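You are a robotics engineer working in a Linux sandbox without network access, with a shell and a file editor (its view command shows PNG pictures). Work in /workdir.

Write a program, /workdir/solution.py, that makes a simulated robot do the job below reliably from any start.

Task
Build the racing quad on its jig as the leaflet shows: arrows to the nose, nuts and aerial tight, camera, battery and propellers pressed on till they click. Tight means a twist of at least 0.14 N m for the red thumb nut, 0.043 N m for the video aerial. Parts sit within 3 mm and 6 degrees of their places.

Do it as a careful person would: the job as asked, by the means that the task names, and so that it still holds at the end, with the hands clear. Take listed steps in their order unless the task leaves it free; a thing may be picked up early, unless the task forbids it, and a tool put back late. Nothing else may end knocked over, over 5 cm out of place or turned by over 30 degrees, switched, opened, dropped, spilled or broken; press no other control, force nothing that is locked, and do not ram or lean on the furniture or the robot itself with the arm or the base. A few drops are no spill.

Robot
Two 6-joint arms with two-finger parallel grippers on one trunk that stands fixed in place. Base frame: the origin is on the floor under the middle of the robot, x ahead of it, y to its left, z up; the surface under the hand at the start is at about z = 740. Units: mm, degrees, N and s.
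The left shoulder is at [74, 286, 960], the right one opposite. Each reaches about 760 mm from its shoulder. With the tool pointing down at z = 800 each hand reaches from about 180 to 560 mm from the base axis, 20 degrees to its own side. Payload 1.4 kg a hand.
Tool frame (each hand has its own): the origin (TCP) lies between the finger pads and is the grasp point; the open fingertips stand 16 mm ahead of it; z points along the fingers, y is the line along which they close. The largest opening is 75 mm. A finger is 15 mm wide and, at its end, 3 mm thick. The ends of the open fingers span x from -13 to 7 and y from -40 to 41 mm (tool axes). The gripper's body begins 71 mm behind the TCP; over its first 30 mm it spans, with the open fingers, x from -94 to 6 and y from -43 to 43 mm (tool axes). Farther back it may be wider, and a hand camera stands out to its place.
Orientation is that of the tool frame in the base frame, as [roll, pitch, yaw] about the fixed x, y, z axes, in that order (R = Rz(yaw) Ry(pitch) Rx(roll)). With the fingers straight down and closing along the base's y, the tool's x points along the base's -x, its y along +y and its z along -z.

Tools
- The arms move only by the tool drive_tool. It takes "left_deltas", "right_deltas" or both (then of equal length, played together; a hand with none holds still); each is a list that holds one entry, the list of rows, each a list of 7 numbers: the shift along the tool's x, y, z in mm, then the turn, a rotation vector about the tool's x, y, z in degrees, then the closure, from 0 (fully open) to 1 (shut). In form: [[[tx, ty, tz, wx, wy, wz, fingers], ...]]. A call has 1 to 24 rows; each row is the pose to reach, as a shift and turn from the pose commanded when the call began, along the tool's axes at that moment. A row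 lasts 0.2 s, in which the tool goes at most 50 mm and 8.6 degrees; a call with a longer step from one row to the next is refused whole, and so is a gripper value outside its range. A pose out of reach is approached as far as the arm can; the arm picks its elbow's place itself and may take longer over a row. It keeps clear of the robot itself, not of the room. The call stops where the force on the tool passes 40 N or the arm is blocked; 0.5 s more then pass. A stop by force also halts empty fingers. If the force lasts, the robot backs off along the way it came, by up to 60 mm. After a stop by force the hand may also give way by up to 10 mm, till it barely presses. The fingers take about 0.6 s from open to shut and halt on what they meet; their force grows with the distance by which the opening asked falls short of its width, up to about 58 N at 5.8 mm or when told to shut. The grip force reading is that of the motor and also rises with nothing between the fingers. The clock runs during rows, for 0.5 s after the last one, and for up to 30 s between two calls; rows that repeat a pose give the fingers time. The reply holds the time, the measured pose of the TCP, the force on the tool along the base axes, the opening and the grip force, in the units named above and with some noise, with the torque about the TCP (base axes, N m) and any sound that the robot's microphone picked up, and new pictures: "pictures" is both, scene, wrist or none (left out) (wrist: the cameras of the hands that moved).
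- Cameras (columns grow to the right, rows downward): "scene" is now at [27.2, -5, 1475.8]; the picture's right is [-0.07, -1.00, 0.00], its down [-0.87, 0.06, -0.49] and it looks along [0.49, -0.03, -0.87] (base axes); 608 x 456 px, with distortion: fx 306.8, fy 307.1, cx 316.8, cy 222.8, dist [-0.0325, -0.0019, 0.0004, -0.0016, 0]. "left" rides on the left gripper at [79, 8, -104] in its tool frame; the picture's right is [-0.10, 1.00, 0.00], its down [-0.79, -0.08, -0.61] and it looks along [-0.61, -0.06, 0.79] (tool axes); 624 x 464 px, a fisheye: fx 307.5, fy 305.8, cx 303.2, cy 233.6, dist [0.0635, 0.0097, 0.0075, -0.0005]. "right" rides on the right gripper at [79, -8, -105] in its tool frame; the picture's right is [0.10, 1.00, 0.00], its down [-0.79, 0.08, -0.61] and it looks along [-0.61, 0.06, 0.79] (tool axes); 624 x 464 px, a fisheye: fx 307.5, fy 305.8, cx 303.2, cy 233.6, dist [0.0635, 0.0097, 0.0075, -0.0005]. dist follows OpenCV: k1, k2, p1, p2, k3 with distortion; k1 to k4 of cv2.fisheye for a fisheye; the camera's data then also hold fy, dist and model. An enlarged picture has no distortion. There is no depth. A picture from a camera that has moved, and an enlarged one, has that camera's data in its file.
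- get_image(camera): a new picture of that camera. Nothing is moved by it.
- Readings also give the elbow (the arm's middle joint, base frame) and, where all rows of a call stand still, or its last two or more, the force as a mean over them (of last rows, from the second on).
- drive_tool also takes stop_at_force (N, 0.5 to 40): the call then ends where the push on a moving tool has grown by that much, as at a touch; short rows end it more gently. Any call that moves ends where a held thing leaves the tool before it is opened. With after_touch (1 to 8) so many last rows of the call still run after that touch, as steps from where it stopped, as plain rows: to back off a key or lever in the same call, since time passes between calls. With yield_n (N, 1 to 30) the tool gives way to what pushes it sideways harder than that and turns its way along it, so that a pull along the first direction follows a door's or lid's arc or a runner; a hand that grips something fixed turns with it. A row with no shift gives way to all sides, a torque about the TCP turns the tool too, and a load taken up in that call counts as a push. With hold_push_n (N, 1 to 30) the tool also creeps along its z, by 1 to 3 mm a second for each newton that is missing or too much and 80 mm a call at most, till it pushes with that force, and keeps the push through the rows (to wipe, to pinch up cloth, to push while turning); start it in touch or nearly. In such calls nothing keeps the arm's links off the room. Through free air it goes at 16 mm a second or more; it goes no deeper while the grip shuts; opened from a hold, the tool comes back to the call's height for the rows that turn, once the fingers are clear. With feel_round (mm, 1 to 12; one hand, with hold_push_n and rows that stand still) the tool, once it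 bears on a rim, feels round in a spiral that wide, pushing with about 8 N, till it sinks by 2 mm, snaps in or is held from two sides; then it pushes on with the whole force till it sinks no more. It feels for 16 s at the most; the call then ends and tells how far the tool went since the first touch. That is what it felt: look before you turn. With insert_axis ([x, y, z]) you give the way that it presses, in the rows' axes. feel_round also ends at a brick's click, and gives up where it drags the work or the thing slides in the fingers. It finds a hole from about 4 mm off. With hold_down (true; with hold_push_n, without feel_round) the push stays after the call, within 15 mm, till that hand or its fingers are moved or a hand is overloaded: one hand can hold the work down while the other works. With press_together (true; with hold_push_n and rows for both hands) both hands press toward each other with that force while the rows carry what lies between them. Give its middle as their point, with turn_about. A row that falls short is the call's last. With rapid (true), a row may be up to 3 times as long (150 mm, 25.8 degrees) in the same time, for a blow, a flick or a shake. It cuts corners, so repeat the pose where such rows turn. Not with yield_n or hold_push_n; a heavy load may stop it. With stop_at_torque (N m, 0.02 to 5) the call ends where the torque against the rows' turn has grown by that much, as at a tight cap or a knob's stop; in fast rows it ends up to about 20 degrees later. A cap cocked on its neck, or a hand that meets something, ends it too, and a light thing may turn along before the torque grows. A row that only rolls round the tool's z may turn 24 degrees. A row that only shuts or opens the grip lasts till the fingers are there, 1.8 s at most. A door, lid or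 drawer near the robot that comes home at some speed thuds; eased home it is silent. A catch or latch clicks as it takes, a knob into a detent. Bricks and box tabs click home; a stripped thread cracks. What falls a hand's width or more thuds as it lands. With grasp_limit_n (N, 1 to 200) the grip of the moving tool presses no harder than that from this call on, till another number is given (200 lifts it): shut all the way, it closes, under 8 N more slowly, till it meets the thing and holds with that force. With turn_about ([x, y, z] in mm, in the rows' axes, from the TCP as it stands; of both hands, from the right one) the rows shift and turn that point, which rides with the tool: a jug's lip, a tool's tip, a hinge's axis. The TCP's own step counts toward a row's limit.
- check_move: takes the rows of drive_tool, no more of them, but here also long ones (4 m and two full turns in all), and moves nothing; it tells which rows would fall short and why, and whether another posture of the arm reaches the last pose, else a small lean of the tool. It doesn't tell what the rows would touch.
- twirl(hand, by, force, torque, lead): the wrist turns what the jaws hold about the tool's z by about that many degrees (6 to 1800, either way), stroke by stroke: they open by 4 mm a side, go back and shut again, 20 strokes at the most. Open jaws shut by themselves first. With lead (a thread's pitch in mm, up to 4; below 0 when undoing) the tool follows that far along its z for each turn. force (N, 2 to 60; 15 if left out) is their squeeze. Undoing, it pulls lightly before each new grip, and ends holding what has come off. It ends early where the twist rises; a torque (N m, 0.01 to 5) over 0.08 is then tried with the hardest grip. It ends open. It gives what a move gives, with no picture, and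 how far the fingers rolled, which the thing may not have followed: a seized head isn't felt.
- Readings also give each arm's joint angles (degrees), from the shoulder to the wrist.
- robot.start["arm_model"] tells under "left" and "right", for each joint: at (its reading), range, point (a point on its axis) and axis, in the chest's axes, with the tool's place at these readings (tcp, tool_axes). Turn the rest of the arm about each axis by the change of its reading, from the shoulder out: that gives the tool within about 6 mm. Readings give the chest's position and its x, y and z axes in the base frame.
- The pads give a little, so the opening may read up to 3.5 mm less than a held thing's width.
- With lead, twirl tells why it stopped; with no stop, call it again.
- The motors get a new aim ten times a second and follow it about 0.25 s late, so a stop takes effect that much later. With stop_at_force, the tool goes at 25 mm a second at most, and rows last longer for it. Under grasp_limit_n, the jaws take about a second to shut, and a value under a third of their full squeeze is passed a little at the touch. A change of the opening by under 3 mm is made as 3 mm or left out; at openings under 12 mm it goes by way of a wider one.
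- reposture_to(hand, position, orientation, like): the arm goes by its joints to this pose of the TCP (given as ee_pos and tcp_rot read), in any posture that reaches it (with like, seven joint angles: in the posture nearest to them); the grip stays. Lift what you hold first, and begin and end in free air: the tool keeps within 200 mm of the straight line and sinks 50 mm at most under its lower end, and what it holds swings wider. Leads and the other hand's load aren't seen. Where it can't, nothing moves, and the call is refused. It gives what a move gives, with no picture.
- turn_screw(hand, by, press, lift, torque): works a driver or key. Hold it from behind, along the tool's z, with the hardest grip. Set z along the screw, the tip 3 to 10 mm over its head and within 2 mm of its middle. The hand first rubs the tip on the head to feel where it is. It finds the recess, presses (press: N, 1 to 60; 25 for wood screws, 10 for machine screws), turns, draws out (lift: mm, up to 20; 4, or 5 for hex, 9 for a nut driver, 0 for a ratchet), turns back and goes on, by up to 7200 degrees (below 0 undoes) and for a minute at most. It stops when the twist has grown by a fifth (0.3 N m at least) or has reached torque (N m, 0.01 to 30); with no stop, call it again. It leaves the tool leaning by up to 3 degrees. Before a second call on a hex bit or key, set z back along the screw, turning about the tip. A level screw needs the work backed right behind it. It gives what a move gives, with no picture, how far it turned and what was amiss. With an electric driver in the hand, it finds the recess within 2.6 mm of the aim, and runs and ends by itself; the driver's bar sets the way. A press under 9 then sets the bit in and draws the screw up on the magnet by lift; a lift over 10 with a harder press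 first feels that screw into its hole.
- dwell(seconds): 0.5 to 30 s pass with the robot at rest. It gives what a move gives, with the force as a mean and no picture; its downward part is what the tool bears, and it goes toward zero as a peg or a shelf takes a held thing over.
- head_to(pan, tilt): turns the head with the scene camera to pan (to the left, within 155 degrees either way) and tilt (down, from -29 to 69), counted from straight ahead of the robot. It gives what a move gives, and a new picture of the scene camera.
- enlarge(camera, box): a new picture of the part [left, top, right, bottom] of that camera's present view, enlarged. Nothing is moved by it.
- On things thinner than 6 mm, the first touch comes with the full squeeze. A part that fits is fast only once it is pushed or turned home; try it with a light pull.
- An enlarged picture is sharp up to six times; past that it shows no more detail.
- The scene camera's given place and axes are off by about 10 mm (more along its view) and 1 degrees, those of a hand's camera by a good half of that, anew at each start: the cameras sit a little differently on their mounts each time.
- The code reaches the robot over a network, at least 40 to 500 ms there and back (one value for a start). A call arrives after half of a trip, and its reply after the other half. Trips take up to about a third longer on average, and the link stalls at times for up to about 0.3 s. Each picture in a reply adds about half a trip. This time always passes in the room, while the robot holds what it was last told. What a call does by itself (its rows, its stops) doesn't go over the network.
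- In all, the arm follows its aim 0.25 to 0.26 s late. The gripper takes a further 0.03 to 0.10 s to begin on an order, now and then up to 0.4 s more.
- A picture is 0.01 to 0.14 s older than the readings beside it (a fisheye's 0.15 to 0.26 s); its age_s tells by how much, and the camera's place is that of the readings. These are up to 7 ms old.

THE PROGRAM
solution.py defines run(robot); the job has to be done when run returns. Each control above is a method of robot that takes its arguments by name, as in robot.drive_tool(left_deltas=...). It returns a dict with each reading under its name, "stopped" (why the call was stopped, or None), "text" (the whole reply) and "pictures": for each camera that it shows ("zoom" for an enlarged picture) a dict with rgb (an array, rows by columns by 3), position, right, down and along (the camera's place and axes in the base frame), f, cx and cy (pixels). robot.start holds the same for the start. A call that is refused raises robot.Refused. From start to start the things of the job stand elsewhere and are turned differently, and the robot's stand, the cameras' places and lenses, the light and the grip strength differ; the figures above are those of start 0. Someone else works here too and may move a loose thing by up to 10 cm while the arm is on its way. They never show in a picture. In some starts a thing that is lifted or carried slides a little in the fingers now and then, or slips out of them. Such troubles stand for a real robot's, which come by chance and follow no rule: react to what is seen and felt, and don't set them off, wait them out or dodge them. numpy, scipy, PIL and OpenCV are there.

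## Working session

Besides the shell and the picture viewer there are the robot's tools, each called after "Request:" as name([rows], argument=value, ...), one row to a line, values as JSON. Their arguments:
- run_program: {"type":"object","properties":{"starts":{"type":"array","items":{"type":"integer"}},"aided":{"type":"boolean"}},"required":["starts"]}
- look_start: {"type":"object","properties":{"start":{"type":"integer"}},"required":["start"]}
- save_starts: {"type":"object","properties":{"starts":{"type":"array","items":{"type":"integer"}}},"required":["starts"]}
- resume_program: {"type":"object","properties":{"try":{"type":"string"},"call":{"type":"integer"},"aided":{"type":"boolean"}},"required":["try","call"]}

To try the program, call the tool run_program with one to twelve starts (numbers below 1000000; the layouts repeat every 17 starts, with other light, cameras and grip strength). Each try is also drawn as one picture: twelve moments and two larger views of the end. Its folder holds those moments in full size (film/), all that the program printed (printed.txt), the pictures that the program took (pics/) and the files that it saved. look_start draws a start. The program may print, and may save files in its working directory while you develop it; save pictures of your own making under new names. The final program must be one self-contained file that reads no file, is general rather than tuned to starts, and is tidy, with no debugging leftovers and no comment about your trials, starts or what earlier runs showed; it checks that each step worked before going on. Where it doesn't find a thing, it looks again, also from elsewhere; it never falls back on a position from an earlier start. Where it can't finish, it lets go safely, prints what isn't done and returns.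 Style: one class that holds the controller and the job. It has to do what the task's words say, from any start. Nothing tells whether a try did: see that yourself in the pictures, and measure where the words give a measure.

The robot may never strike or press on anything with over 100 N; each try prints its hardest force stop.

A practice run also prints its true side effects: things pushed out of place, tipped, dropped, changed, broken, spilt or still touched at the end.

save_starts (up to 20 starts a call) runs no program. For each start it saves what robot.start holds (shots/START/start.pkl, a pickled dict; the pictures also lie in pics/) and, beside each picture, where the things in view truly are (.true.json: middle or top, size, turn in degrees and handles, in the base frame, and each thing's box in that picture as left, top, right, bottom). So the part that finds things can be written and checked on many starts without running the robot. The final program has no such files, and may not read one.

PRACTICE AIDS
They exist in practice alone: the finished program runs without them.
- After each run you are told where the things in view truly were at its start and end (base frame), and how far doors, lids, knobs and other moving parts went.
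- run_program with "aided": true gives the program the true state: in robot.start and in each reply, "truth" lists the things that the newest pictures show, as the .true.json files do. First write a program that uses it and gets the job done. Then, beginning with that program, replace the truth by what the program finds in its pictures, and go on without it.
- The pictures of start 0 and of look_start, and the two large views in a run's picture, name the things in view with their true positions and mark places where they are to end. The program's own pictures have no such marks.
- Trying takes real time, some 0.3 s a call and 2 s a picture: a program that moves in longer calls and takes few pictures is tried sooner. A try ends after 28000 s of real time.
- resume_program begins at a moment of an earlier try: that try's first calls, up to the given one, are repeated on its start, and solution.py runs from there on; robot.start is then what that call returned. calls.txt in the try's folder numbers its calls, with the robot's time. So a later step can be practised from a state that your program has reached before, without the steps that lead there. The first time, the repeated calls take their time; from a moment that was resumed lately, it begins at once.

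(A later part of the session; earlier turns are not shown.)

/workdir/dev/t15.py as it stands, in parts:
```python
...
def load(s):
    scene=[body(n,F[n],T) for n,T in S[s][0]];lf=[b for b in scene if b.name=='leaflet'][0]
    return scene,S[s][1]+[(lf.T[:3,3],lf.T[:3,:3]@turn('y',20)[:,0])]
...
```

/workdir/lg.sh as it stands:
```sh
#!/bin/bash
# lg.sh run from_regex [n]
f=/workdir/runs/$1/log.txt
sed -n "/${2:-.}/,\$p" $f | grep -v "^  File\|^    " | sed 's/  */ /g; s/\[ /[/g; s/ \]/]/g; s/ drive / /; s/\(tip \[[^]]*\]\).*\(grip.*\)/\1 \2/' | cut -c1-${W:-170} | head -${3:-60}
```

```bash
cd /workdir; cat src/h_builder.py; cat dev/hook.py
```

```text
# ---------------------------------------------------------------- the controller and the job

OPEN, HOVER, SQUEEZE = 75.0, 50.0, 30.0


class Trouble(Exception):
    """A step didn't work; it can be tried anew."""


class QuadBuilder:
    def __init__(self, robot):
        self.robot = robot
        self.forms, self.grasps, self.steps = make_forms(), make_grasps(), make_steps()
        self.scene, self.walls = [], []
        self.arms = [self.make_arm(side, robot.start) for side in SIDES]

    @staticmethod
    def make_arm(side, start):
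        read = pose(start[side + "_ee_pos"], turn("xyz", start[side + "_tcp_rot"]))
        lens = {key: value for key, value in start["pictures"][side].items() if key != "rgb"}
        mount = inverse(read) @ camera_pose(lens)
        return Record(side=side, read=read, aim=read, lens=lens, given_mount=mount, mount=mount, opening=OPEN, gap=OPEN,
                      errors=0 * ERROR_SIZES, doubt=np.diag(ERROR_SIZES ** 2), last_look=posture_of(side, read),
                      held=None, grip=None, parked=False, calibrated=False)

    # ------------------------------------------------------------ moving

    def note(self, reply):
        for arm in self.arms:
            arm.read = pose(reply[arm.side + "_ee_pos"], turn("xyz", reply[arm.side + "_tcp_rot"]))
            arm.gap = reply[arm.side + "_opening"]
        return reply

    def drive(self, arm, poses, openings=None, **options):
        """Commands the poses one after the other, a row each; gives the last reply."""
        openings = np.broadcast_to(arm.opening if openings is None else openings, len(poses))
        arm.parked = False
        for k in range(0, len(poses), 24):
            rows = [[*step_of(inverse(arm.aim) @ T).tolist(), float(np.clip(1 - opening / OPEN, 0, 1))]
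                    for T, opening in zip(poses[k:k + 24], openings[k:])]
            reply = self.note(self.robot.drive_tool(**{arm.side + "_deltas": [rows]}, **options))
            arm.aim, arm.opening = (arm.read if reply["stopped"] else poses[k + len(rows) - 1]), openings[k + len(rows) - 1]
            if reply["stopped"]:
                break
        return reply

    def follow(self, arm, poses, opening=None, stride=40.0):
        """Goes through the poses in free air."""
        rows = [arm.aim]
        for before, T in zip([arm.aim, *poses], poses):
            if len(line(rows[-1], T, stride)) > 1 and before is not rows[-1]:
                rows += line(rows[-1], before, stride)
                rows[-1] = before
        rows += line(rows[-1], poses[-1], stride)
        stopped = self.drive(arm, rows[1:], opening)["stopped"]
        if stopped:
            raise Trouble(f"the {arm.side} arm was stopped: {stopped}")

    def hand_pose(self, arm):
        return true_tool(arm, arm.read, arm.errors)

    def set_opening(self, arm, opening, **options):
        return self.drive(arm, [arm.aim], opening, **options)

    def rise(self, arm, height):
        self.follow(arm, [raised(arm.aim, height)], stride=12)

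    def approach_rows(self, arm, T, height):
        """Rows that come down on T always in the same way, so that friction and play in the joints act alike."""
        goal = command_for(arm, T)
        aside = 6 * SIDES[arm.side] * unit(np.cross(goal[:3, 3] - shoulder_of(arm.side), UP))
        top = shifted(goal, height * UP + aside)
        rows = line(arm.aim, raised(arm.aim, top[2, 3] - arm.aim[2, 3]), 12) if arm.aim[2, 3] < top[2, 3] - 8 else []
        rows += line((rows or [arm.aim])[-1], top, 20) + [top]
        return rows + [shifted(goal, h * UP + aside * max(0, 1 - (height - h) / 10))
                       for h in np.linspace(height, 0, round(height / 3.5) + 1)[1:]]

    def descend(self, arm, T, height=24):
        """Brings the hand to T from above, and takes up how far the arm trails its command."""
        stopped = self.drive(arm, self.approach_rows(arm, T, height))["stopped"]
        if stopped:
            raise Trouble(f"the {arm.side} arm was stopped: {stopped}")
        arm.aim = arm.read

    def travel(self, arm, T, opening=None):
        """Takes the hand, with what it holds, through the air to T."""
        load = carry(arm.grip, arm.held.form.edges[::5, :3]) if arm.held else []
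        space = map_space([thing for thing in self.scene if thing is not arm.held], self.walls)
        way = way_between(space, arm, true_tool(arm, arm.aim, arm.errors), T, opening or arm.gap, load)
        if way is None:
            raise Trouble("no free way was found")
        self.follow(arm, list(links_of(arm.side, way)[0]), opening, 25 if arm.held else 40)

    def park(self, arm):
        if arm.parked:
            return
        goal = park_posture(arm.side)
        if self.scene:
            self.travel(arm, true_tool(arm, links_of(arm.side, goal)[0], arm.errors))
        else:
            self.follow(arm, list(links_of(arm.side, np.linspace(posture_of(arm.side, arm.aim), goal, 40))[0]))
        arm.parked = True

    def take_turn(self, arm):
        """Clears the bench for this arm."""
        for other in self.arms:
            if other is not arm:
                self.park(other)

    # ------------------------------------------------------------ looking with the head

    def enlarged(self, camera, low, high):
        return self.robot.enlarge(camera=camera, box=[int(v) for v in (*low, *high)])["pictures"]["zoom"]

    def survey(self):
        """Looks the table over with the head's camera, and finds the fixtures and the loose parts."""
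        for arm in self.arms:
            self.park(arm)
        lens = self.robot.head_to(pan=0, tilt=58)["pictures"]["scene"]
        size = np.array(lens["rgb"].shape[1::-1])
        wide = make_view(self.enlarged("scene", (0, 0), size))
        table = table_tone(wide)
        outline = outline_of(table_patch(wide, table))
        uv = (outline - wide.centre) / wide.f * lens["f"] + (lens["cx"], lens["cy"])
        low, high, tile = np.maximum(uv.min(0) - 4, 0), np.minimum(uv.max(0) + 4, size), lens["f"] * np.array([0.495, 0.371])
        columns, rows = [np.linspace(a, b - t, int((b - a) / (t - 3)) + 1) for a, b, t in zip(low, high, tile)]
        view = make_view(stitch([self.enlarged("scene", (x, y), (x, y) + tile) for y in rows for x in columns]))
        label_colours(view, table)
        view.on_table = cv2.erode(inside(view, on_plane(wide, outline, TABLE_Z)), np.ones((9, 9))) > 0
        view.on_table |= ~np.isin(view.labels, nearest_colour(tone([WHITE, GREY, BLACK, WOOD])))

        def steady(things, reach):
            view.spread = spread_of(7, 12, 1, 1)
            fit([view], things, scene, reach)
            view.spread, wide.T = None, view.T

        scene = []
        take_stock(view, self.forms, scene, WOODEN)
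        if "jig" not in [thing.name for thing in scene]:
            raise Trouble("the jig was not found")
        steady(scene, 8)
        leaflet = find_leaflet(view, table_patch(view, table), self.forms["leaflet"])
        view.labels[cv2.dilate(inside(view, carry(leaflet.T, leaflet.form.corners)), np.ones((3, 25))) > 0] = TAKEN
        scene.append(leaflet)
        take_stock(view, self.forms, scene, KINDS)
        scene = [thing for thing in scene if thing is not leaflet]
        steady(scene, 5)
        self.walls = [(middle, normal) for middle, normal in long_edges(on_plane(wide, outline, TABLE_Z)) if 0.3 < normal[0] < 0.9]
        self.walls.append((leaflet.T[:3, 3], leaflet.T[:3, :3] @ turn("y", LEAFLET_LEAN)[:, 0]))
        for thing in scene:
            thing.loose = thing.name not in WOODEN
            leaning = np.abs(thing.T[2, :3]).max() < 0.9995
            settle(thing, thing.T, level_spread(thing.T, 2.5, *((2, 2) if leaning else (0.15, 0.15)), 2.5))
        self.scene, self.jig = scene, scene[0]
        settle(self.jig, flat(*self.jig.T[:2, 3], TABLE_Z, yaw_of(self.jig.T)), None)

    # ------------------------------------------------------------ looking with a hand

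    def zoom(self, arm, points):
        """A view from the hand's camera that takes in these points."""
        local = carry(inverse(true_camera(arm, arm.read, arm.errors)), points)
        angles = np.arctan2(norm(local[:, :2]), local[:, 2])[:, None]
        centre = np.array([arm.lens["cx"], arm.lens["cy"]])
        uv = (centre + arm.lens["f"] * angles * (1 + 0.06 * angles ** 2) * unit(local[:, :2])).clip((70, 0), (550, 460))
        half = np.clip((uv.max(0) - uv.min(0)).max() / 2 + 15, 90, 225)
        middle = np.clip((uv.max(0) + uv.min(0)) / 2, half, (620 - half, 460 - half))
        picture = self.enlarged(arm.side, middle - half, middle + half)
        arm.read = camera_pose(picture) @ inverse(arm.given_mount)
        view = make_view(picture, *expect_camera(arm, arm.read))
        view.riders = [(body("hand", hand_shape(arm.gap), None), inverse(arm.mount))]
        return view

    def find_fingers(self, arm):
        """Measures where the hand's camera sits, from the fingers in its picture."""
        hand = body("hand", hand_shape(arm.gap), self.hand_pose(arm))
        view = self.zoom(arm, carry(hand.T, hand.form.edges[:, :3]))
        hand.T, view.riders, tried = view.T @ inverse(arm.mount), [], []
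        for depth in (0, -5, 5, -10, 10):
            view.T = view.prior @ pose((0, 0, depth))
            view.spread = spread_of(5, 8, 0.6, 0.6)
            lock_on(view, [hand], [], 39)
            fit([view], [hand], [], 14)
            tried.append((hand.score, inverse(hand.T) @ view.T))
        score, mount = max(tried, key=lambda trial: trial[0])
        if score < 0.5:
            raise Trouble(f"the {arm.side} fingers were not made out")
        arm.mount = mount

    def look(self, arm, points, target=None):
        """Fits the camera, the things in view and the part in the hand to a new picture around the points."""
        view = self.zoom(arm, points)
        others = [thing for thing in self.scene if thing is not arm.held]
        if arm.held:
            self.fit_held(arm, view, others)
        things = [thing for thing in others if in_frame(view, pixels(view, carry(thing.T, thing.form.edges[::20, :3]))).any()]
        distance = norm(np.mean(points, 0) - view.T[:3, 3])
        doubt = np.sqrt(np.trace(view.spread[:3, :3]) + np.radians(distance) ** 2 * np.trace(view.spread[3:, 3:]))
        reach = int(np.clip((1.5 * doubt + 3) * view.f / distance, 16, 120))
        lock_on(view, things, others, reach)
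        fit([view], things, others, max(10, reach // 4), 250)
        if share_found(things) < 0.4:
            for thing in things:
                thing.T = thing.prior
            raise Trouble("the hand's camera did not find its bearings")
        learn_errors(arm, view)
        for thing in things:
            if thing.loose and thing.score > 0.5:
                settle(thing, thing.T, thing.doubt + level_spread(thing.T, 0.5, 0.05, 0.05, 0.5))
            elif thing.loose:
                thing.T = thing.prior
        return view

    def fit_held(self, arm, view, others):
        """Measures how the part sits in the fingers."""
        part, spread, view.spread = arm.held, view.spread, None
        hand = view.T @ inverse(arm.mount)
        settle(part, hand @ arm.grip, spread_within(arm.grip, (0.6, 0.3, 0.6, 0.7, 1.2, 0.7)))
        fit([view], [part], others, reach_for(view, part, 2.5))
        arm.grip, view.spread = inverse(hand) @ part.T, spread
        view.riders.append((part, inverse(arm.mount) @ arm.grip))

    def calibrate(self, arm):
        """Learns the arm's errors from some looks at the jig."""
        self.park(arm)
        self.find_fingers(arm)
        self.take_turn(arm)
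        middle = self.jig.T[:3, 3]
        out = unit((middle - shoulder_of(arm.side)) * (1, 1, 0))
        bearing = np.degrees(np.arctan2(out[1], out[0]))
        for height, roll in (170, 0), (130, 45 * SIDES[arm.side]):
            place = middle + height * UP - max(30, norm((middle - shoulder_of(arm.side))[:2]) - 440) * out
            self.travel(arm, pose(place, turn("z", bearing + roll) @ DOWN @ turn("y", -10)))
            self.look(arm, carry(self.jig.T, 1.3 * self.jig.form.corners))
        arm.calibrated = True

    # ------------------------------------------------------------ handling a part

    def pick(self, move):
        """Takes the part as planned and lifts it."""
        arm, part, grasp = move.arm, move.part, move.grasp
        self.take_turn(arm)
        relative = inverse(part.T) @ move.start @ grasp.T
        self.travel(arm, raised(part.T @ relative, HOVER + 20), move.opening)
        self.descend(arm, raised(part.T @ relative, HOVER), 20)
        self.look(arm, carry(part.T, 2 * part.form.corners - part.form.middle + (0, 0, 0)) + 0)
        if part.score < 0.5:
            raise Trouble(f"the {part.name} is not where it was")
        for _ in range(3):
            self.descend(arm, part.T @ relative, HOVER - 10)
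            self.look(arm, np.vstack([carry(part.T, part.form.corners), carry(self.hand_pose(arm), [(0, -25, 16), (0, 25, 16)])]))
            miss = inverse(part.T @ relative) @ self.hand_pose(arm)
            if part.score < 0.4 or norm(miss[:3, 3]) < 1.3:
                break
        if part.score < 0.4:
            self.rise(arm, HOVER)
            raise Trouble(f"the {part.name} is not where it was")
        slide = step_of(inverse(miss)) * (1, 0, 1, 0, 1, 0)
        self.set_opening(arm, 0, grasp_limit_n=SQUEEZE)
        arm.held, arm.grip = part, pose_of(slide) @ inverse(grasp.T)
        self.rise(arm, HOVER)
        if not -4.5 < arm.gap - grasp.width < 2:
            raise Trouble(f"the {part.name} was not grasped")

    def line_up(self, arm, seat, height):
        """Holds the part that high over its seat, which is a function as it follows the looks."""
        part = arm.held
        self.travel(arm, raised(seat() @ inverse(arm.grip), height + 24))
        for attempt in range(4):
            self.descend(arm, raised(seat() @ inverse(arm.grip), height))
            self.look(arm, np.vstack([carry(T, part.form.corners) for T in (raised(seat(), height), seat())]))
            miss = step_of(inverse(raised(seat(), height)) @ self.hand_pose(arm) @ arm.grip)
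            if norm(miss[:2]) < 0.8 and norm(miss[3:]) < 1.2:
                return

    def insert(self, arm, seat, entry):
        """Lowers the part over its guides; gives how far it stays above its seat."""
        def height():
            return (self.hand_pose(arm) @ arm.grip)[2, 3] - seat[2, 3]

        tool, first = seat @ inverse(arm.grip), max(entry - 14, -4)
        self.drive(arm, self.approach_rows(arm, raised(tool, first), entry + 28 - first))
        if first > -4 and height() < entry - 5:
            self.drive(arm, line(arm.aim, raised(arm.aim, -4 - first), 4))
        return height()

    def let_go(self, arm, opening):
        self.set_opening(arm, opening)
        arm.held = None

    def put(self, step, move):
        arm, part = move.arm, move.part
        base = self.steps[0].part or self.jig
        relative = inverse(base.T) @ move.goal
        for _ in range(3):
            self.line_up(arm, lambda: base.T @ relative, step.entry + 4)
            left = self.insert(arm, base.T @ relative, step.entry)
            if left < step.entry - 3:
                break
            self.rise(arm, 25)
        else:
            raise Trouble(f"the {part.name} did not go on")
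        self.fasten(step, move, base.T @ relative)
        self.rise(arm, 3)
        self.let_go(arm, move.release)
        part.loose, step.part = False, part
        settle(part, base.T @ relative, spread_of(0.3, 0.2, 0.3, 0.7))
        self.rise(arm, step.entry + 20)
        self.look(arm, carry(part.T, 1.2 * part.form.corners))

    def fasten(self, step, move, seat):
        pass

    def plan(self, step):
        name, grasps = step.name, self.grasps[step.name]
        seat = (self.steps[0].part or self.jig).T @ step.seat
        space = map_space(self.scene + [body(name, self.forms[name], seat)], self.walls)
        goals = [rate_site(space, arm, grasps, alike_poses(name, seat)) for arm in self.arms]
        moves = []
        for part in self.scene:
            if part.loose and part.name == name:
                starts = [rate_site(space, arm, grasps, alike_poses(name, part.T)) for arm in self.arms]
                moves.append(best_move(self.arms, grasps, starts, goals))
                moves[-1].part = part
        move = min(moves, key=lambda move: move.cost)
        if not np.isfinite(move.cost):
            raise Trouble(f"the {name} can't be grasped")
        return move

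    def do_step(self, step):
        move = self.plan(step)
        self.pick(move)
        self.put(step, move)

    def get_ready(self):
        self.survey()
        for arm in self.arms:
            self.calibrate(arm)

    def run(self):
        self.get_ready()
        for step in self.steps:
            self.do_step(step)


def run(robot):
    QuadBuilder(robot).run()


# ======== development harness
import pickle, json, os, time, traceback, io, sys
np.set_printoptions(precision=2, suppress=True, linewidth=220)
CFG = json.load(open('/workdir/dev/cfg.json'))
def LOG(*a): print(*a, file=open('log.txt', 'a'))
class _P(pickle.Pickler):
    def persistent_id(self, o): return self.ids.get(id(o))
class _U(pickle.Unpickler):
    def persistent_load(self, k): return self.objs[k]
def _objs(b):
    d = {'f:' + n: f for n, f in b.forms.items()}; d.update(forms=b.forms, grasps=b.grasps, robot=b.robot); return d
def save_state(b, f, extra=None):
    p = _P(open(f, 'wb')); p.ids = {id(o): k for k, o in _objs(b).items()}; p.dump(({k: v for k, v in b.__dict__.items() if not callable(v)}, extra))
def load_state(b, f):
    u = _U(open(f, 'rb')); u.objs = _objs(b); d, extra = u.load(); b.__dict__.update(d); return extra
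class Spy:
    def __init__(s, robot, n=0): s.r, s.n, s.start, s.Refused = robot, n, robot.start, robot.Refused
    def __getattr__(s, name):
        def f(**k):
            r = getattr(s.r, name)(**k); s.n += 1; s.last = r
            if name not in ('enlarge', 'head_to', 'check_move', 'get_image'):
                h = k.get('hand') or ('left' if 'left_deltas' in k else 'right' if 'right_deltas' in k else 'left')
                rows = k.get(h + '_deltas', [[]])[0]
                odd = [l for l in r['text'].split('\n') if not l.startswith(('left', 'right', 'time', 'chest', 'head'))]
                LOG(f'  {s.n} {name[:5]} {h[0]} n{len(rows)}', {a: b for a, b in k.items() if 'deltas' not in a and a != 'hand'} or '', np.array(r[h + '_ee_pos']),
                    'F', np.array(r[h + '_wrist_force']).round(0), 'o', r[h + '_opening'], 'g', r[h + '_grasp_force'], r['stopped'] or '', ' '.join(odd))
            return r
        return f
def overlay(view, things, scene):
    im = np.clip(view.rgb, 0, 255).astype(np.uint8).copy()
    for t in things:
        s = visible_edges(view, t, scene, 300)
        if len(s.points) < 4: continue
        find_edges(s, 3); ok = (s.match > .25) & (np.abs(misses(s)[0]) < 1.5)
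        for p, o in zip(pixels(view, carry(t.T, s.points)), ok): cv2.circle(im, (int(p[0] * 16), int(p[1] * 16)), 12, (0, 255, 0) if o else (255, 0, 255), -1, cv2.LINE_AA, 4)
    return im
def short(n): return ''.join(w[:2] for w in n.split())
class Dev(QuadBuilder):
    def enlarged(self, camera, low, high):
        p = super().enlarged(camera, low, high); self._pic = p; return p
    def look(self, arm, points, *a, **k):
        n = self.robot.n + 1; t0 = time.process_time(); grip = arm.grip; self._pic = None; self.__dict__.pop('_view', None)
        save_state(self, f'look{n}.pkl', (arm.side, points, a, k))
        try: return super().look(arm, points, *a, **k)
        finally:
            view = self.__dict__.pop('_view', None); self._pic = None
            if view is not None:
                others = [t for t in self.scene if t is not arm.held]
                e = inverse(view.prior) @ view.T; tip = step_of(arm.mount @ e @ inverse(arm.mount)); tip[:3] = (view.T @ inverse(arm.mount))[:3, :3] @ tip[:3]
                shown = [t for t in self.scene if len(visible_edges(view, t, others, 30).points) > 3]
                LOG(f'  {n} LOOK f{view.f:.0f} {time.process_time() - t0:.1f}s tip', tip, ' '.join(f'{short(t.name)}{t.score:.2f}' for t in shown if t.sought > 15),
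                    *(('grip', step_of(arm.grip @ inverse(grip))) if arm.held else ()))
                cv2.imwrite(f'ov{n}.jpg', overlay(view, shown + [view.riders[0][0]], others)[..., ::-1])
    def zoom(self, arm, points):
        self._view = super().zoom(arm, points); return self._view
    def find_fingers(self, arm):
        super().find_fingers(arm); self.__dict__.pop('_view', None); LOG('mount', arm.side, step_of(arm.mount @ inverse(arm.given_mount)), step_of(inverse(arm.given_mount) @ arm.mount))
    def do_step(self, step):
        k = [s is step for s in self.steps].index(True)
        if step.part is not None and not CFG.get('redo'): return
        self._pic = None; save_state(self, f'state{k}.pkl', self.robot.n); LOG(f'STEP {k} {step.name} call {self.robot.n}')
        if k >= CFG.get('until', 99): raise SystemExit
        super().do_step(step)
    def pick(self, move, *a, **k):
        T = move.grasp.T
        LOG(' pick', move.part.name, move.arm.side, 'cost %.1f' % move.cost, 'w', move.grasp.width, 'at', T[:3, 3], 'pitch %.0f' % np.degrees(np.arctan2(-T[2, 0], -T[2, 2])), 'open', move.opening, move.release, 'from', move.start[:3, 3])
        return super().pick(move, *a, **k)
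    def insert(self, arm, seat, entry, *a, **k):
        LOG(' insert miss', step_of(inverse(seat) @ self.hand_pose(arm) @ arm.grip), 'entry', entry)
        h = super().insert(arm, seat, entry, *a, **k); LOG(' inserted', step_of(inverse(seat) @ self.hand_pose(arm) @ arm.grip)); return h
    def get_ready(self):
        if not self.scene: super().get_ready()
exec(open('/workdir/dev/extra.py').read())
def run(robot):
    resumed = robot.start.get('time', 0) > 0 or 'arm_model' not in robot.start
    if resumed:
        start = pickle.load(open(f"/workdir/runs/{CFG['try']}/start.pkl", 'rb'))
        spy = Spy(robot); spy.start = start; b = Dev(spy); spy.n = load_state(b, f"/workdir/runs/{CFG['try']}/state{CFG['step']}.pkl")
    else:
        start = robot.start; b = Dev(Spy(robot))
    pickle.dump(start, open('start.pkl', 'wb'))
    try: b.run()
    except SystemExit: pass
    except Exception: LOG(traceback.format_exc()); print(traceback.format_exc()[-400:])
```

View /workdir/start0/pics/000_scene.png

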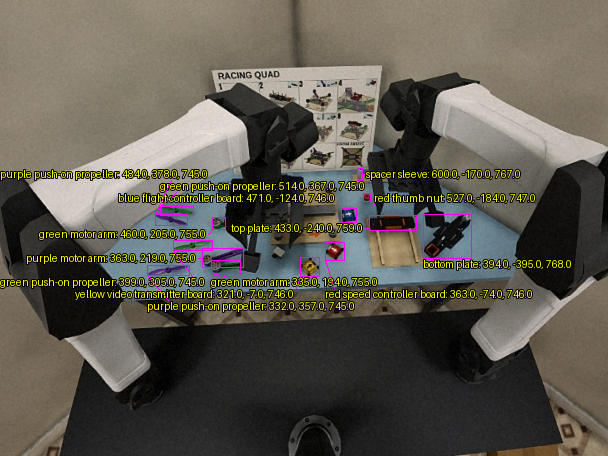

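```bash
cd /workdir; ls v | head -80; ls runs; ls runs/010_start4 | head -60; cat dev/rp.py dev/t15.py dev/t16.py dev/fake.py
```

```text
a.png
b.png
c.png
d.png
look29.pkl
look40.pkl
look64.pkl
m11.png
m12.png
m13.png
m14.png
ov29.jpg
ov40.jpg
ov64.jpg
002_start1
003_start0
004_start0
004_start1
004_start10
004_start11
004_start2
004_start3
004_start4
004_start5
004_start6
004_start7
004_start8
004_start9
005_start9
006_start10
007_start0
007_start3
008_start11
008_start12
008_start13
008_start14
009_start0
009_start1
009_start10
009_start11
009_start12
009_start13
009_start14
009_start15
009_start2
009_start3
009_start4
009_start5
009_start6
009_start7
009_start8
009_start9
010_start0
010_start12
010_start4
010_start7
011_start0
011_start1
011_start10
011_start4
012_start2
012_start9
calls.txt
film
film.png
log.txt
look15.pkl
look17.pkl
look21.pkl
look23.pkl
look27.pkl
look29.pkl
look31.pkl
look33.pkl
look38.pkl
look40.pkl
look42.pkl
look44.pkl
look49.pkl
look52.pkl
look54.pkl
look59.pkl
look61.pkl
look63.pkl
look65.pkl
look71.pkl
look74.pkl
look76.pkl
look78.pkl
look83.pkl
look85.pkl
look91.pkl
ov15.jpg
ov17.jpg
ov21.jpg
ov23.jpg
ov27.jpg
ov29.jpg
ov31.jpg
ov33.jpg
ov38.jpg
ov40.jpg
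ov42.jpg
ov44.jpg
ov49.jpg
ov52.jpg
ov54.jpg
ov59.jpg
ov61.jpg
ov63.jpg
ov65.jpg
ov71.jpg
ov74.jpg
ov76.jpg
ov78.jpg
ov83.jpg
ov85.jpg
ov91.jpg
pics
printed.txt
solution.py
start.pkl
# replay of saved looks
import sys,os,glob
os.environ['OMP_NUM_THREADS']='1';os.environ['OPENBLAS_NUM_THREADS']='1'
for _f in sorted(glob.glob('/workdir/src/*.py'))+['/workdir/dev/hook.py']: exec(compile(open(_f).read(),_f,'exec'))
def LOG(*a): print(' '.join(' '.join(map(str,a)).split()))
def picture(run,n):
    C=[l.split() for l in open(f'/workdir/runs/{run}/calls.txt')];k=sum(c[3].startswith('enlarge') and int(c[0])>n for c in C if c[0].isdigit())
    f=sorted(glob.glob(f'/workdir/runs/{run}/pics/*_zoom.json'))[-1-k][:-5];p=json.load(open(f+'.json'));p={k:np.array(v) if isinstance(v,list) else v for k,v in p.items()};p['rgb']=cv2.imread(f+'.png')[...,::-1].copy();return p
class Rob:
    Refused=KeyError
    def __init__(s,run): s.run=run;s.start=pickle.load(open(f'/workdir/runs/{run}/start.pkl','rb'))
    def enlarge(s,**k): return dict(pictures=dict(zoom=picture(s.run,s.n)))
_B={}
def builder(run,n):
    if 'b' not in _B: _B['b']=Dev(Spy(Rob(run)))
    b=_B['b'];b.robot.r=Rob(run);b.robot.r.n=n;b.robot.n=n-1
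    side,points,a,k=load_state(b,f'/workdir/runs/{run}/look{n}.pkl');arm=[x for x in b.arms if x.side==side][0]
    for t in b.scene:
        t.__dict__.setdefault('sought',0)
    return b,arm,points,a,k
def looks(run): return sorted(int(f.split('look')[-1][:-4]) for f in glob.glob(f'/workdir/runs/{run}/look*.pkl'))
def replay(run,n):
    b,arm,points,a,k=builder(run,n)
    try: v=b.look(arm,points,*a,**k)
    except Trouble as e: print('TROUBLE',e);v=None
    return b,arm,v
def resid(view,things,scene,sc=2):
    im=cv2.resize((np.clip(view.rgb/255,0,1)**.6*255).astype('u1'),None,fx=sc,fy=sc,interpolation=cv2.INTER_CUBIC)
    for t in things:
        s=visible_edges(view,t,scene,500)
        if len(s.points)<4: continue
        find_edges(s,5);m=misses(s)[0];uv=(pixels(view,carry(t.T,s.points))+.5)*sc-.5
        for p,n,d,k in zip(uv,s.normal,m,s.match):
            q=p+n*d*sc*6
            if k>.25: cv2.line(im,tuple((p*16).astype(int)),tuple((q*16).astype(int)),(0,255,0),1,cv2.LINE_AA,4)
            cv2.circle(im,tuple((p*16).astype(int)),20,(255,255,0) if k>.25 else (255,0,255),-1,cv2.LINE_AA,4)
    return im
os.chdir('/workdir/v')
if __name__=='__main__':
    for n in map(int,sys.argv[2:]) if sys.argv[2:] else looks(sys.argv[1]): replay(sys.argv[1],n)
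exec(open('/workdir/dev/lib.py').read())
F=make_forms();G=make_grasps();S=pickle.load(open('/workdir/dev/scenes.pkl','rb'))
def load(s):
    scene=[body(n,F[n],T) for n,T in S[s][0]];lf=[b for b in scene if b.name=='leaflet'][0]
    return scene,S[s][1]+[(lf.T[:3,3],lf.T[:3,:3]@turn('y',20)[:,0])]
arms=[Record(side=h,errors=0*ERROR_SIZES,last_look=np.zeros(6)) for h in SIDES]
def pitch(m): 
    T=m.grasp.T;return np.degrees(np.arctan2(T[2,0],-T[2,2]))
if __name__=='__main__':
  for s in map(int,sys.argv[1:]):
    scene,walls=load(s);base=scene[0].T;placed=[];out=[];t0=time.time()
    for st in make_steps():
        seat=base@st.seat
        c=[b for b in scene if b.name==st.name and not any(b is p for p in placed)]
        if not c: out.append(st.name+' none');continue
        sp=map_space(scene+[body(st.name,F[st.name],seat)],walls)
        goals=[rate_site(sp,a,G[st.name],alike_poses(st.name,seat)) for a in arms]
        ms=[]
        for b in c:
            starts=[rate_site(sp,a,G[st.name],alike_poses(st.name,b.T)) for a in arms]
            m=best_move(arms,G[st.name],starts,goals);m.b=b;m.n=[int(np.isfinite(x.costs).sum()) for x in starts+goals];ms.append(m)
        m=min(ms,key=lambda m:m.cost)
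        nm=''.join(w[:2] for w in st.name.split())
        out.append(f"{nm}:{m.arm.side[0]}{pitch(m):.0f}/{m.cost:.0f}" if np.isfinite(m.cost) else f"**{nm}{m.n}")
        m.b.T=seat;placed.append(m.b)
        if st.name=='bottom plate': base=seat
    print(s,'%.0fs'%(time.time()-t0),' '.join(out))
exec(open('/workdir/dev/t15.py').read().split("if __name__")[0])
def why(s,name,k=0):
    scene,walls=load(s);b=[b for b in scene if b.name==name][k];sp=map_space(scene,walls)
    print(s,name,b.T[:3,3],'wall',[round((m-b.T[:3,3])@n) for m,n in walls],'axes',b.T[:3,0],b.T[:3,2])
    gs=G[name];tools=np.array([T@g.T for T in alike_poses(name,b.T) for g in gs]);w=np.tile([g.width for g in gs],len(tools)//len(gs))
    for a in arms:
        q=posture_for(a,np.array([tools,raised(tools,55)]));ok=(joint_room(q).min(0)>3)&(tools[:,2,2]<-.5)
        if not ok.any(): continue
        sp0=Record(origin=sp.origin,gaps=sp.gaps,walls=[]);sp1=Record(origin=sp.origin,gaps=sp.gaps*0+240,walls=walls)
        A=arm_room(sp,a.side,q).min(0);B=hand_room(sp0,tools,w+3);C=hand_room(sp1,tools,w+9)
        print('  ',a.side,'reach',ok.sum(),'arm',(ok&(A>0)).sum(),'things',(ok&(B>0)).sum(),'walls',(ok&(C>0)).sum(),'best wall',C[ok&(B>0)].max(initial=-99).round())
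if __name__=='__main__':
  for a in sys.argv[1:]:
    s,n,k=a.split(',');why(int(s),n.replace('_',' '),int(k))
# dry run: survey from a recorded log, then an ideal robot with blank looks
exec(open('/workdir/solution.py').read())
class Fake:
    class Refused(Exception): pass
    def __init__(s,n):
        s.L=pickle.load(open(f'/workdir/runs/009_start{n}/log.pkl','rb'));s.start=s.L[0];s.k=3
        s.T={h:pose(s.start[h+'_ee_pos'],turn('xyz',s.start[h+'_tcp_rot'])) for h in SIDES};s.o={h:75 for h in SIDES};s.rows=0
    def reply(s):
        r=dict(stopped=None,text='')
        for h in SIDES: r.update({h+'_ee_pos':s.T[h][:3,3],h+'_tcp_rot':Rotation.from_matrix(s.T[h][:3,:3]).as_euler('xyz',degrees=True),h+'_opening':s.o[h],h+'_wrist_force':np.zeros(3),h+'_grasp_force':0})
        return r
    def drive_tool(s,**k):
        for h in SIDES:
            if h+'_deltas' in k:
                R=np.array(k[h+'_deltas'][0]);P=[np.eye(4)]+[pose_of(r[:6]) for r in R];d=np.array([step_of(inverse(a)@b) for a,b in zip(P,P[1:])]);s.rows+=len(R)
                assert norm(d[:,:3]).max()<=50 and norm(d[:,3:]).max()<=8.6 and len(R)<=24,d
                s.T[h]=s.T[h]@P[-1];s.o[h]=75*(1-R[-1,6]) if R[-1,6]<1 else s.width
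        return s.reply()
    def head_to(s,**k): return s.L[2]
    def enlarge(s,camera,box):
        if camera=='scene': s.k+=1;return s.L[min(s.k-1,len(s.L)-3)]
        return s.L[-2 if camera=='left' else -1]
class Dry(Dev):
    def look(self,arm,points,*a,**k):
        for t in self.scene:t.score=1
    def pick(self,move): self.robot.r.width=move.grasp.width;super().pick(move)
os.chdir('/tmp');open('log.txt','w');CFG['until']=99
for n in map(int,sys.argv[1:]):
    f=Fake(n);b=Dry(Spy(f));t0=time.time()
    try:b.run()
    except Trouble as e: print(e)
    print(n,'calls',b.robot.n,'rows',f.rows,time.time()-t0)
```

```bash
cd /workdir; W=200 ./lg.sh 010_start4 . 120; tail -5 runs/010_start4/calls.txt
```

```text
 1 l n7 [296.9 342.2 1123.4] F [1. 2. 2.] o 74.9 g 0.1 
 2 r n9 [299.9 -340.6 1127.4] F [-0. 1. 0.] o 74.9 g 0.2 
mount left [6.67 -4.28 -13.48 -0.6 0.31 0.12] [-5.77 4.16 -14.47 0.36 0.38 0.44]
 14 l n12 [450.8 108.2 910.7] F [-3. 1. -1.] o 74.9 g 0.0 
 15 LOOK f402 0.3s tip [-3.21 14.35 0.54 -0.13 -1.17 -2.56] ji0.94 tr0.81 ra0.89 topl0.79 bopl0.43 grar0.77 grar0.58 puar0.97 rebo0.76 blbo0.67 yebo0.68 ba0.89 nu0.63 nu0.75
 16 l n8 [454. 89.5 870.5] F [-1. 1. -0.] o 74.9 g 0.1 
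 17 LOOK f380 0.2s tip [0.79 0.16 -0.26 0.22 0.18 -0.26] ji0.92 ra0.98 grar0.94 grar0.73 puar0.77 puar0.78 yebo0.76 ba0.95 nu0.79 ca0.88 sl0.47
mount right [-1.94 4.33 0.26 -0.91 -0.41 0.03] [2.59 0.56 1.65 -0.49 0.67 0.56]
 19 l n13 [300.9 344.1 1127.6] F [1. 0. 2.] o 74.9 g 0.0 
 20 r n14 [385.7 -6.3 910.8] F [-3. -3. -1.] o 74.9 g 0.0 
 21 LOOK f458 0.4s tip [0.58 21.29 0.61 1.16 -2.7 -0.31] ji0.93 tr0.14 ra0.90 topl0.64 grar0.69 grar0.65 puar0.76 puar0.67 rebo0.62 yebo0.68 ba0.67 nu0.65 ca0.87
 22 r n7 [382.2 -24.4 871.1] F [1. 0. -0.] o 74.9 g 0.0 
 23 LOOK f412 0.2s tip [-2.24 1.7 -0.33 -0.24 -0.13 -0.2] ji0.97 ra1.00 grar0.86 grar0.77 puar0.94 puar0.80 rebo0.77 yebo0.68 grpr0.78 ba0.73 nu0.74 ca0.82 sl0.54
STEP 0 bottom plate call 23
 pick bottom plate left cost 1.0 w 46.1 at [-3.42 -3.42 38.08] pitch 22 open 62.1 62.1 from [353.74 -156.12 754.02]
 24 r n14 [300.1 -343.2 1127.2] F [1. 1. 2.] o 74.9 g 0.2 
 25 l n19 [346.1 -163.1 862.2] F [-3. 5. -2.] o 61.9 g 0.1 
 26 l n8 [344.2 -164.5 845.] F [-1. -0. 0.] o 61.9 g 0.1 
 27 LOOK f328 0.2s tip [-4.58 1.47 -3.56 -0.07 0.34 0.3] ji0.92 tr0.65 ra1.00 topl0.67 bopl0.59 blbo0.67 yebo0.68 ae0.91 nu0.61 sl0.69 sl0.33
 28 l n13 [350.4 -162.8 791.4] F [1. -3. 0.] o 61.9 g 0.1 
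 29 LOOK f561 0.2s tip [0.05 0.35 -1.18 -0.21 0.08 0.12] tr0.79 ra0.98 topl0.81 bopl0.54 blbo0.67 nu0.66 sl0.71
 30 l n17 [350.5 -165.3 795.1] F [0. 0. -0.] o 61.9 g 0.0 
 31 LOOK f554 0.2s tip [0.13 0.14 -0.21 -0.07 -0. 0.02] tr0.77 ra0.99 topl0.82 bopl0.54 blbo0.68 nu0.69 sl0.55
 32 l n17 [349.5 -163.8 794.1] F [-1. 1. 0.] o 61.9 g 0.0 
 33 LOOK f562 0.2s tip [-0.13 0.03 -0.39 -0.04 0.02 0.04] tr0.75 ra0.99 topl0.80 bopl0.50 blbo0.69 nu0.72 sl0.61
 34 l n1 {'grasp_limit_n': 30.0} [350.2 -164.1 792.5] F [1. -2. 2.] o 45.1 g 29.0 
 35 l n5 [349.1 -160.9 829.8] F [-1. 0. -0.] o 45.1 g 28.6 
 36 l n18 [481.5 76.7 826.] F [2. -2. -0.] o 45.1 g 28.7 
 37 l n9 [483. 76. 809.8] F [-1. -0. -0.] o 45.1 g 28.5 
 38 LOOK f529 0.2s tip [-1.04 -0.35 0.33 -0.2 -0.02 -0.03] grip [-0.49 -0.03 -1.44 -0.14 -1.29 0.22]
 39 l n12 [486.1 74.7 810.4] F [-0. 0. -0.] o 45.1 g 28.6 
 40 LOOK f521 0.2s tip [-0.18 -0.21 0.11 -0.04 -0.01 -0.01] grip [-0.3 0.03 -1.12 0.15 0.89 -0.21]
 41 l n11 [484.5 75.9 809.5] F [1. -1. -1.] o 45.1 g 29.0 
 42 LOOK f525 0.2s tip [-0.09 0.01 -0.03 -0.04 0.01 -0.04] grip [0.1 -0.02 -0.31 0.04 -0.02 -0.01]
 43 l n11 [485.7 75. 809.7] F [-0. 1. -0.] o 45.1 g 28.8 
 44 LOOK f521 0.2s tip [-0.09 -0.03 -0.24 -0.03 0.02 -0.] grip [0.05 -0.02 -0.2 -0.03 0.02 -0.05]
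 insert miss [0.07 0.49 13.58 0.02 -0.1 0.12] entry 8.399999999999999
 45 l n16 [485.2 75.1 796.3] F [-0. -0. 2.] o 45.1 g 28.7 
 inserted [-0.01 -0.26 -0.45 -0.22 0.04 -0.17]
 46 l n1 [485.4 75.5 796.7] F [-1. 0. -0.] o 45.1 g 28.9 
 47 l n1 [485.4 75.4 796.2] F [0. -0. 0.] o 62.3 g 0.0 
 48 l n3 [484.6 75.3 818.7] F [1. -0. -0.] o 62.3 g 0.0 
 49 LOOK f457 0.2s tip [0.45 0.62 -0.13 -0.06 -0.01 -0.1] ji0.95 tr0.97 ra0.99 bopl0.54 blbo0.36 yebo0.68 sl0.58 sl0.65
STEP 1 green arm call 49
 pick green arm left cost 3.0 w 14 at [48.69 0. 18.38] pitch 22 open 26.0 26.0 from [379.64 167.62 740.05]
 50 l n10 [374.1 107.9 822.6] F [1. 0. -1.] o 25.5 g 0.1 
 51 l n8 [371.8 106.5 807.6] F [-0. -0. 1.] o 25.5 g 0.1 
 52 LOOK f536 0.2s tip [0.71 0.81 -0.63 0.08 0.24 -0.06] ji0.89 tr0.81 topl0.66 grar0.70 rebo0.70 nu0.70
 53 l n13 [369.2 105. 756.5] F [-1. -0. 0.] o 25.5 g 0.0 
 54 LOOK f840 0.1s tip [-0.09 0.1 0.14 0.06 0.08 0.] ji0.85 grar0.61 rebo0.65
 55 l n1 {'grasp_limit_n': 30.0} [369.8 104.3 756.1] F [-1. 2. 1.] o 12.9 g 26.3 
 56 l n5 [367.7 105.9 800.8] F [1. -0. -2.] o 12.9 g 26.3 
 57 l n19 [539. 21.4 847.6] F [5. -3. -0.] o 12.9 g 25.8 
 58 l n9 [535.5 20. 823.9] F [4. -2. -1.] o 12.9 g 25.7 
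 59 LOOK f618 0.2s tip [0.33 -1.65 1.29 -0. -0.18 0.07] grip [-0.05 0.09 -0.52 0.04 0.21 0.34]
 60 l n12 [540.3 21.4 830.4] F [0. -0. -1.] o 12.9 g 26.3 
 61 LOOK f609 0.2s tip [-0.4 -0.28 -0.37 0.01 0.05 -0.01] grip [0.22 -0.02 -0.23 0.07 0.06 -0.04]
 62 l n11 [539.3 24.1 822.7] F [-0. 0. -0.] o 12.9 g 26.0 
 63 LOOK f613 0.2s tip [-0.06 -0.01 -0.06 0. 0. -0.01] grip [0.17 -0.04 -0.09 -0. -0.02 -0.01]
 64 l n12 [539.7 21.7 826.3] F [-1. 1. -1.] o 12.9 g 25.6 
 65 LOOK f609 0.2s tip [0.13 -0.08 -0.08 -0.05 -0.01 -0.01] grip [0.2 -0.03 -0.1 0.01 -0.05 -0.04]
 insert miss [0.49 -0.19 45.18 -0.08 -0.13 0.08] entry 40.6
 66 l n17 [539.7 22.5 811.3] F [-4. 3. 1.] o 12.9 g 26.3 
 67 l n8 [539.7 22. 781.2] F [-2. 2. 2.] o 12.9 g 25.9 
 inserted [0.09 0.5 -0.57 0.14 -0.33 0.05]
 68 l n1 [539.4 21.6 781.2] F [-4. 2. -0.] o 12.9 g 26.0 
 69 l n1 [539.8 22. 781.6] F [-1. 0. -1.] o 25.9 g 0.0 
 70 l n6 [539.4 21. 835.4] F [-3. 2. -1.] o 25.9 g 0.1 
 71 LOOK f732 0.2s tip [-0. -0.05 -0.32 -0.08 0.01 -0.] ji0.90 ra0.95 bopl0.67 grar0.73 yebo0.83
STEP 2 purple arm call 71
 pick purple arm left cost 1.9 w 14 at [48.69 0. 18.38] pitch 22 open 30.0 30.0 from [369.44 242.91 740.02]
 72 l n24 [374.3 276.9 824.] F [1. -0. -1.] o 30.1 g 0.1 
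 73 l n8 [375.9 276.8 807.8] F [-1. -1. 1.] o 30.1 g 0.0 
 74 LOOK f537 0.2s tip [1.55 -1.1 -0.15 0.1 0.42 -0.09] grar0.75 puar0.70 puar0.73 grpr0.84 grpr0.76 pupr0.67 pupr0.20
 75 l n13 [368.8 280.1 756.6] F [-0. 1. 0.] o 30.1 g 0.2 
 76 LOOK f834 0.1s tip [0.13 0.31 -0.02 0.06 -0.01 -0.06] grar0.55 puar0.63 grpr0.83
 77 l n17 [370.4 278.2 757.9] F [-1. -1. 1.] o 30.1 g 0.1 
 78 LOOK f844 0.1s tip [-0.15 -0.01 -0.22 0.01 -0.01 0.06] grar0.56 puar0.62
 79 l n1 {'grasp_limit_n': 30.0} [370.1 280.3 757.] F [-1. -0. -0.] o 12.9 g 28.8 
 80 l n5 [368.5 280.4 802.5] F [-1. 0. -0.] o 12.9 g 28.2 
 81 l n12 [536.7 126.1 850.9] F [-3. 1. -1.] o 12.9 g 28.3 
 82 l n9 [536. 123.3 829.8] F [-1. 0. 0.] o 12.9 g 29.0 
 83 LOOK f620 0.2s tip [0.06 -0.82 0.77 0.17 -0.09 -0.12] grip [0.58 0.04 -0.67 -0.01 -0.2 0.17]
 84 l n11 [537.3 124.8 826.4] F [-2. 0. 1.] o 12.9 g 28.5 
 85 LOOK f613 0.2s tip [-0.17 -0.78 0.37 0.08 -0.05 0.03] grip [0.45 0.02 -0.66 -0.02 0.22 0.01]
 insert miss [-0.24 0.06 45.09 0.09 -0.04 -0.03] entry 40.6
 86 l n17 [537. 125.1 810.1] F [3. -1. -0.] o 12.9 g 28.4 
 87 l n8 [537.3 125. 781.9] F [-1. -1. 2.] o 12.9 g 28.8 
 inserted [0.22 0.15 -0.07 0.12 0.04 0.06]
 88 l n1 [537.4 124.4 782.3] F [-0. -0. 1.] o 12.9 g 28.8 
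 89 l n1 [537.6 124.1 782.1] F [0. 1. 1.] o 29.7 g 0.1 
 90 l n6 [535.6 125.5 832.3] F [0. -0. -1.] o 29.7 g 0.0 
 91 LOOK f748 0.2s tip [-0.3 -0.15 -1.64 -0.14 -0.07 0.02] ji0.93 bopl0.56 grar0.58 puar0.78 ba0.96
STEP 3 green arm call 91
87 168.8 s drive_tool
88 169.7 s drive_tool
89 170.8 s drive_tool
90 172.7 s drive_tool
91 172.9 s enlarge
```

```bash
cd /workdir; cat dev/t14.py; python - <<'E'
import pickle,numpy as np
S=pickle.load(open('/workdir/dev/scenes.pkl','rb'))
print(type(S),len(S))
for s in (0,2,9):
    print(s,[(n,np.round(T[:3,3]).astype(int).tolist()) for n,T in S[s][0]])
E
```

```text
exec(open('/workdir/dev/t11.py').read().split("if __name__")[0])
ims=[]
for s in map(int,sys.argv[1:]):
    L=pickle.load(open(f'/workdir/runs/009_start{s}/log.pkl','rb'))
    im=stitch([r['pictures']['zoom'] for r in L[4:-2]])['rgb'];ims.append(im)
tile(ims,1,'/workdir/v/a.png');print([i.shape for i in ims])
<class 'dict'> 15
0 [('jig', [480, -4, 740]), ('tray', [379, -244, 740]), ('rack', [594, -230, 740]), ('leaflet', [634, 3, 740]), ('top plate', [427, -244, 754]), ('bottom plate', [389, -401, 740]), ('green arm', [453, 157, 740]), ('green arm', [333, 146, 740]), ('purple arm', [372, 173, 740]), ('purple arm', [461, 135, 740]), ('red board', [357, -78, 740]), ('blue board', [466, -128, 740]), ('yellow board', [316, -10, 740]), ('green propeller', [510, 363, 740]), ('green propeller', [395, 301, 740]), ('purple propeller', [480, 373, 740]), ('purple propeller', [328, 354, 740]), ('battery', [574, 217, 740]), ('aerial', [595, -285, 746]), ('nut', [544, -374, 740]), ('nut', [521, -188, 740]), ('camera', [349, 57, 750]), ('sleeve', [594, -230, 746]), ('sleeve', [595, -175, 746])]
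2 [('jig', [452, 108, 740]), ('tray', [358, -135, 740]), ('rack', [572, -115, 740]), ('leaflet', [607, 120, 740]), ('top plate', [406, -133, 754]), ('bottom plate', [321, -135, 754]), ('green arm', [324, 142, 740]), ('green arm', [448, 278, 740]), ('purple arm', [374, 229, 740]), ('purple arm', [470, 268, 740]), ('red board', [355, -19, 740]), ('blue board', [524, -91, 740]), ('yellow board', [301, 50, 740]), ('green propeller', [467, 453, 740]), ('green propeller', [327, 354, 740]), ('purple propeller', [383, 485, 740]), ('purple propeller', [312, 510, 740]), ('battery', [533, 370, 740]), ('aerial', [574, -170, 746]), ('nut', [480, -20, 740]), ('nut', [486, -216, 740]), ('camera', [528, 519, 750]), ('sleeve', [571, -60, 746]), ('sleeve', [572, -115, 746])]
9 [('jig', [385, 40, 740]), ('rack', [499, -186, 740]), ('leaflet', [539, 48, 740]), ('tray', [284, -200, 740]), ('top plate', [332, -200, 754]), ('bottom plate', [247, -199, 754]), ('green arm', [223, 215, 740]), ('green arm', [302, 164, 740]), ('purple arm', [407, 200, 740]), ('purple arm', [274, 4, 740]), ('red board', [397, -261, 740]), ('blue board', [329, -340, 740]), ('yellow board', [204, -80, 740]), ('green propeller', [375, 391, 740]), ('green propeller', [253, 119, 740]), ('purple propeller', [355, 366, 740]), ('purple propeller', [307, 448, 740]), ('battery', [491, 267, 740]), ('aerial', [499, -241, 746]), ('nut', [425, -310, 740]), ('nut', [269, -363, 740]), ('camera', [494, 361, 740]), ('sleeve', [499, -186, 746]), ('sleeve', [499, -131, 746])]
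```

```bash
cd /workdir; python dev/t14.py 0 2 9 2>&1 | tail -2
```

```text
[(631, 2240, 3), (662, 2225, 3), (720, 2442, 3)]
```

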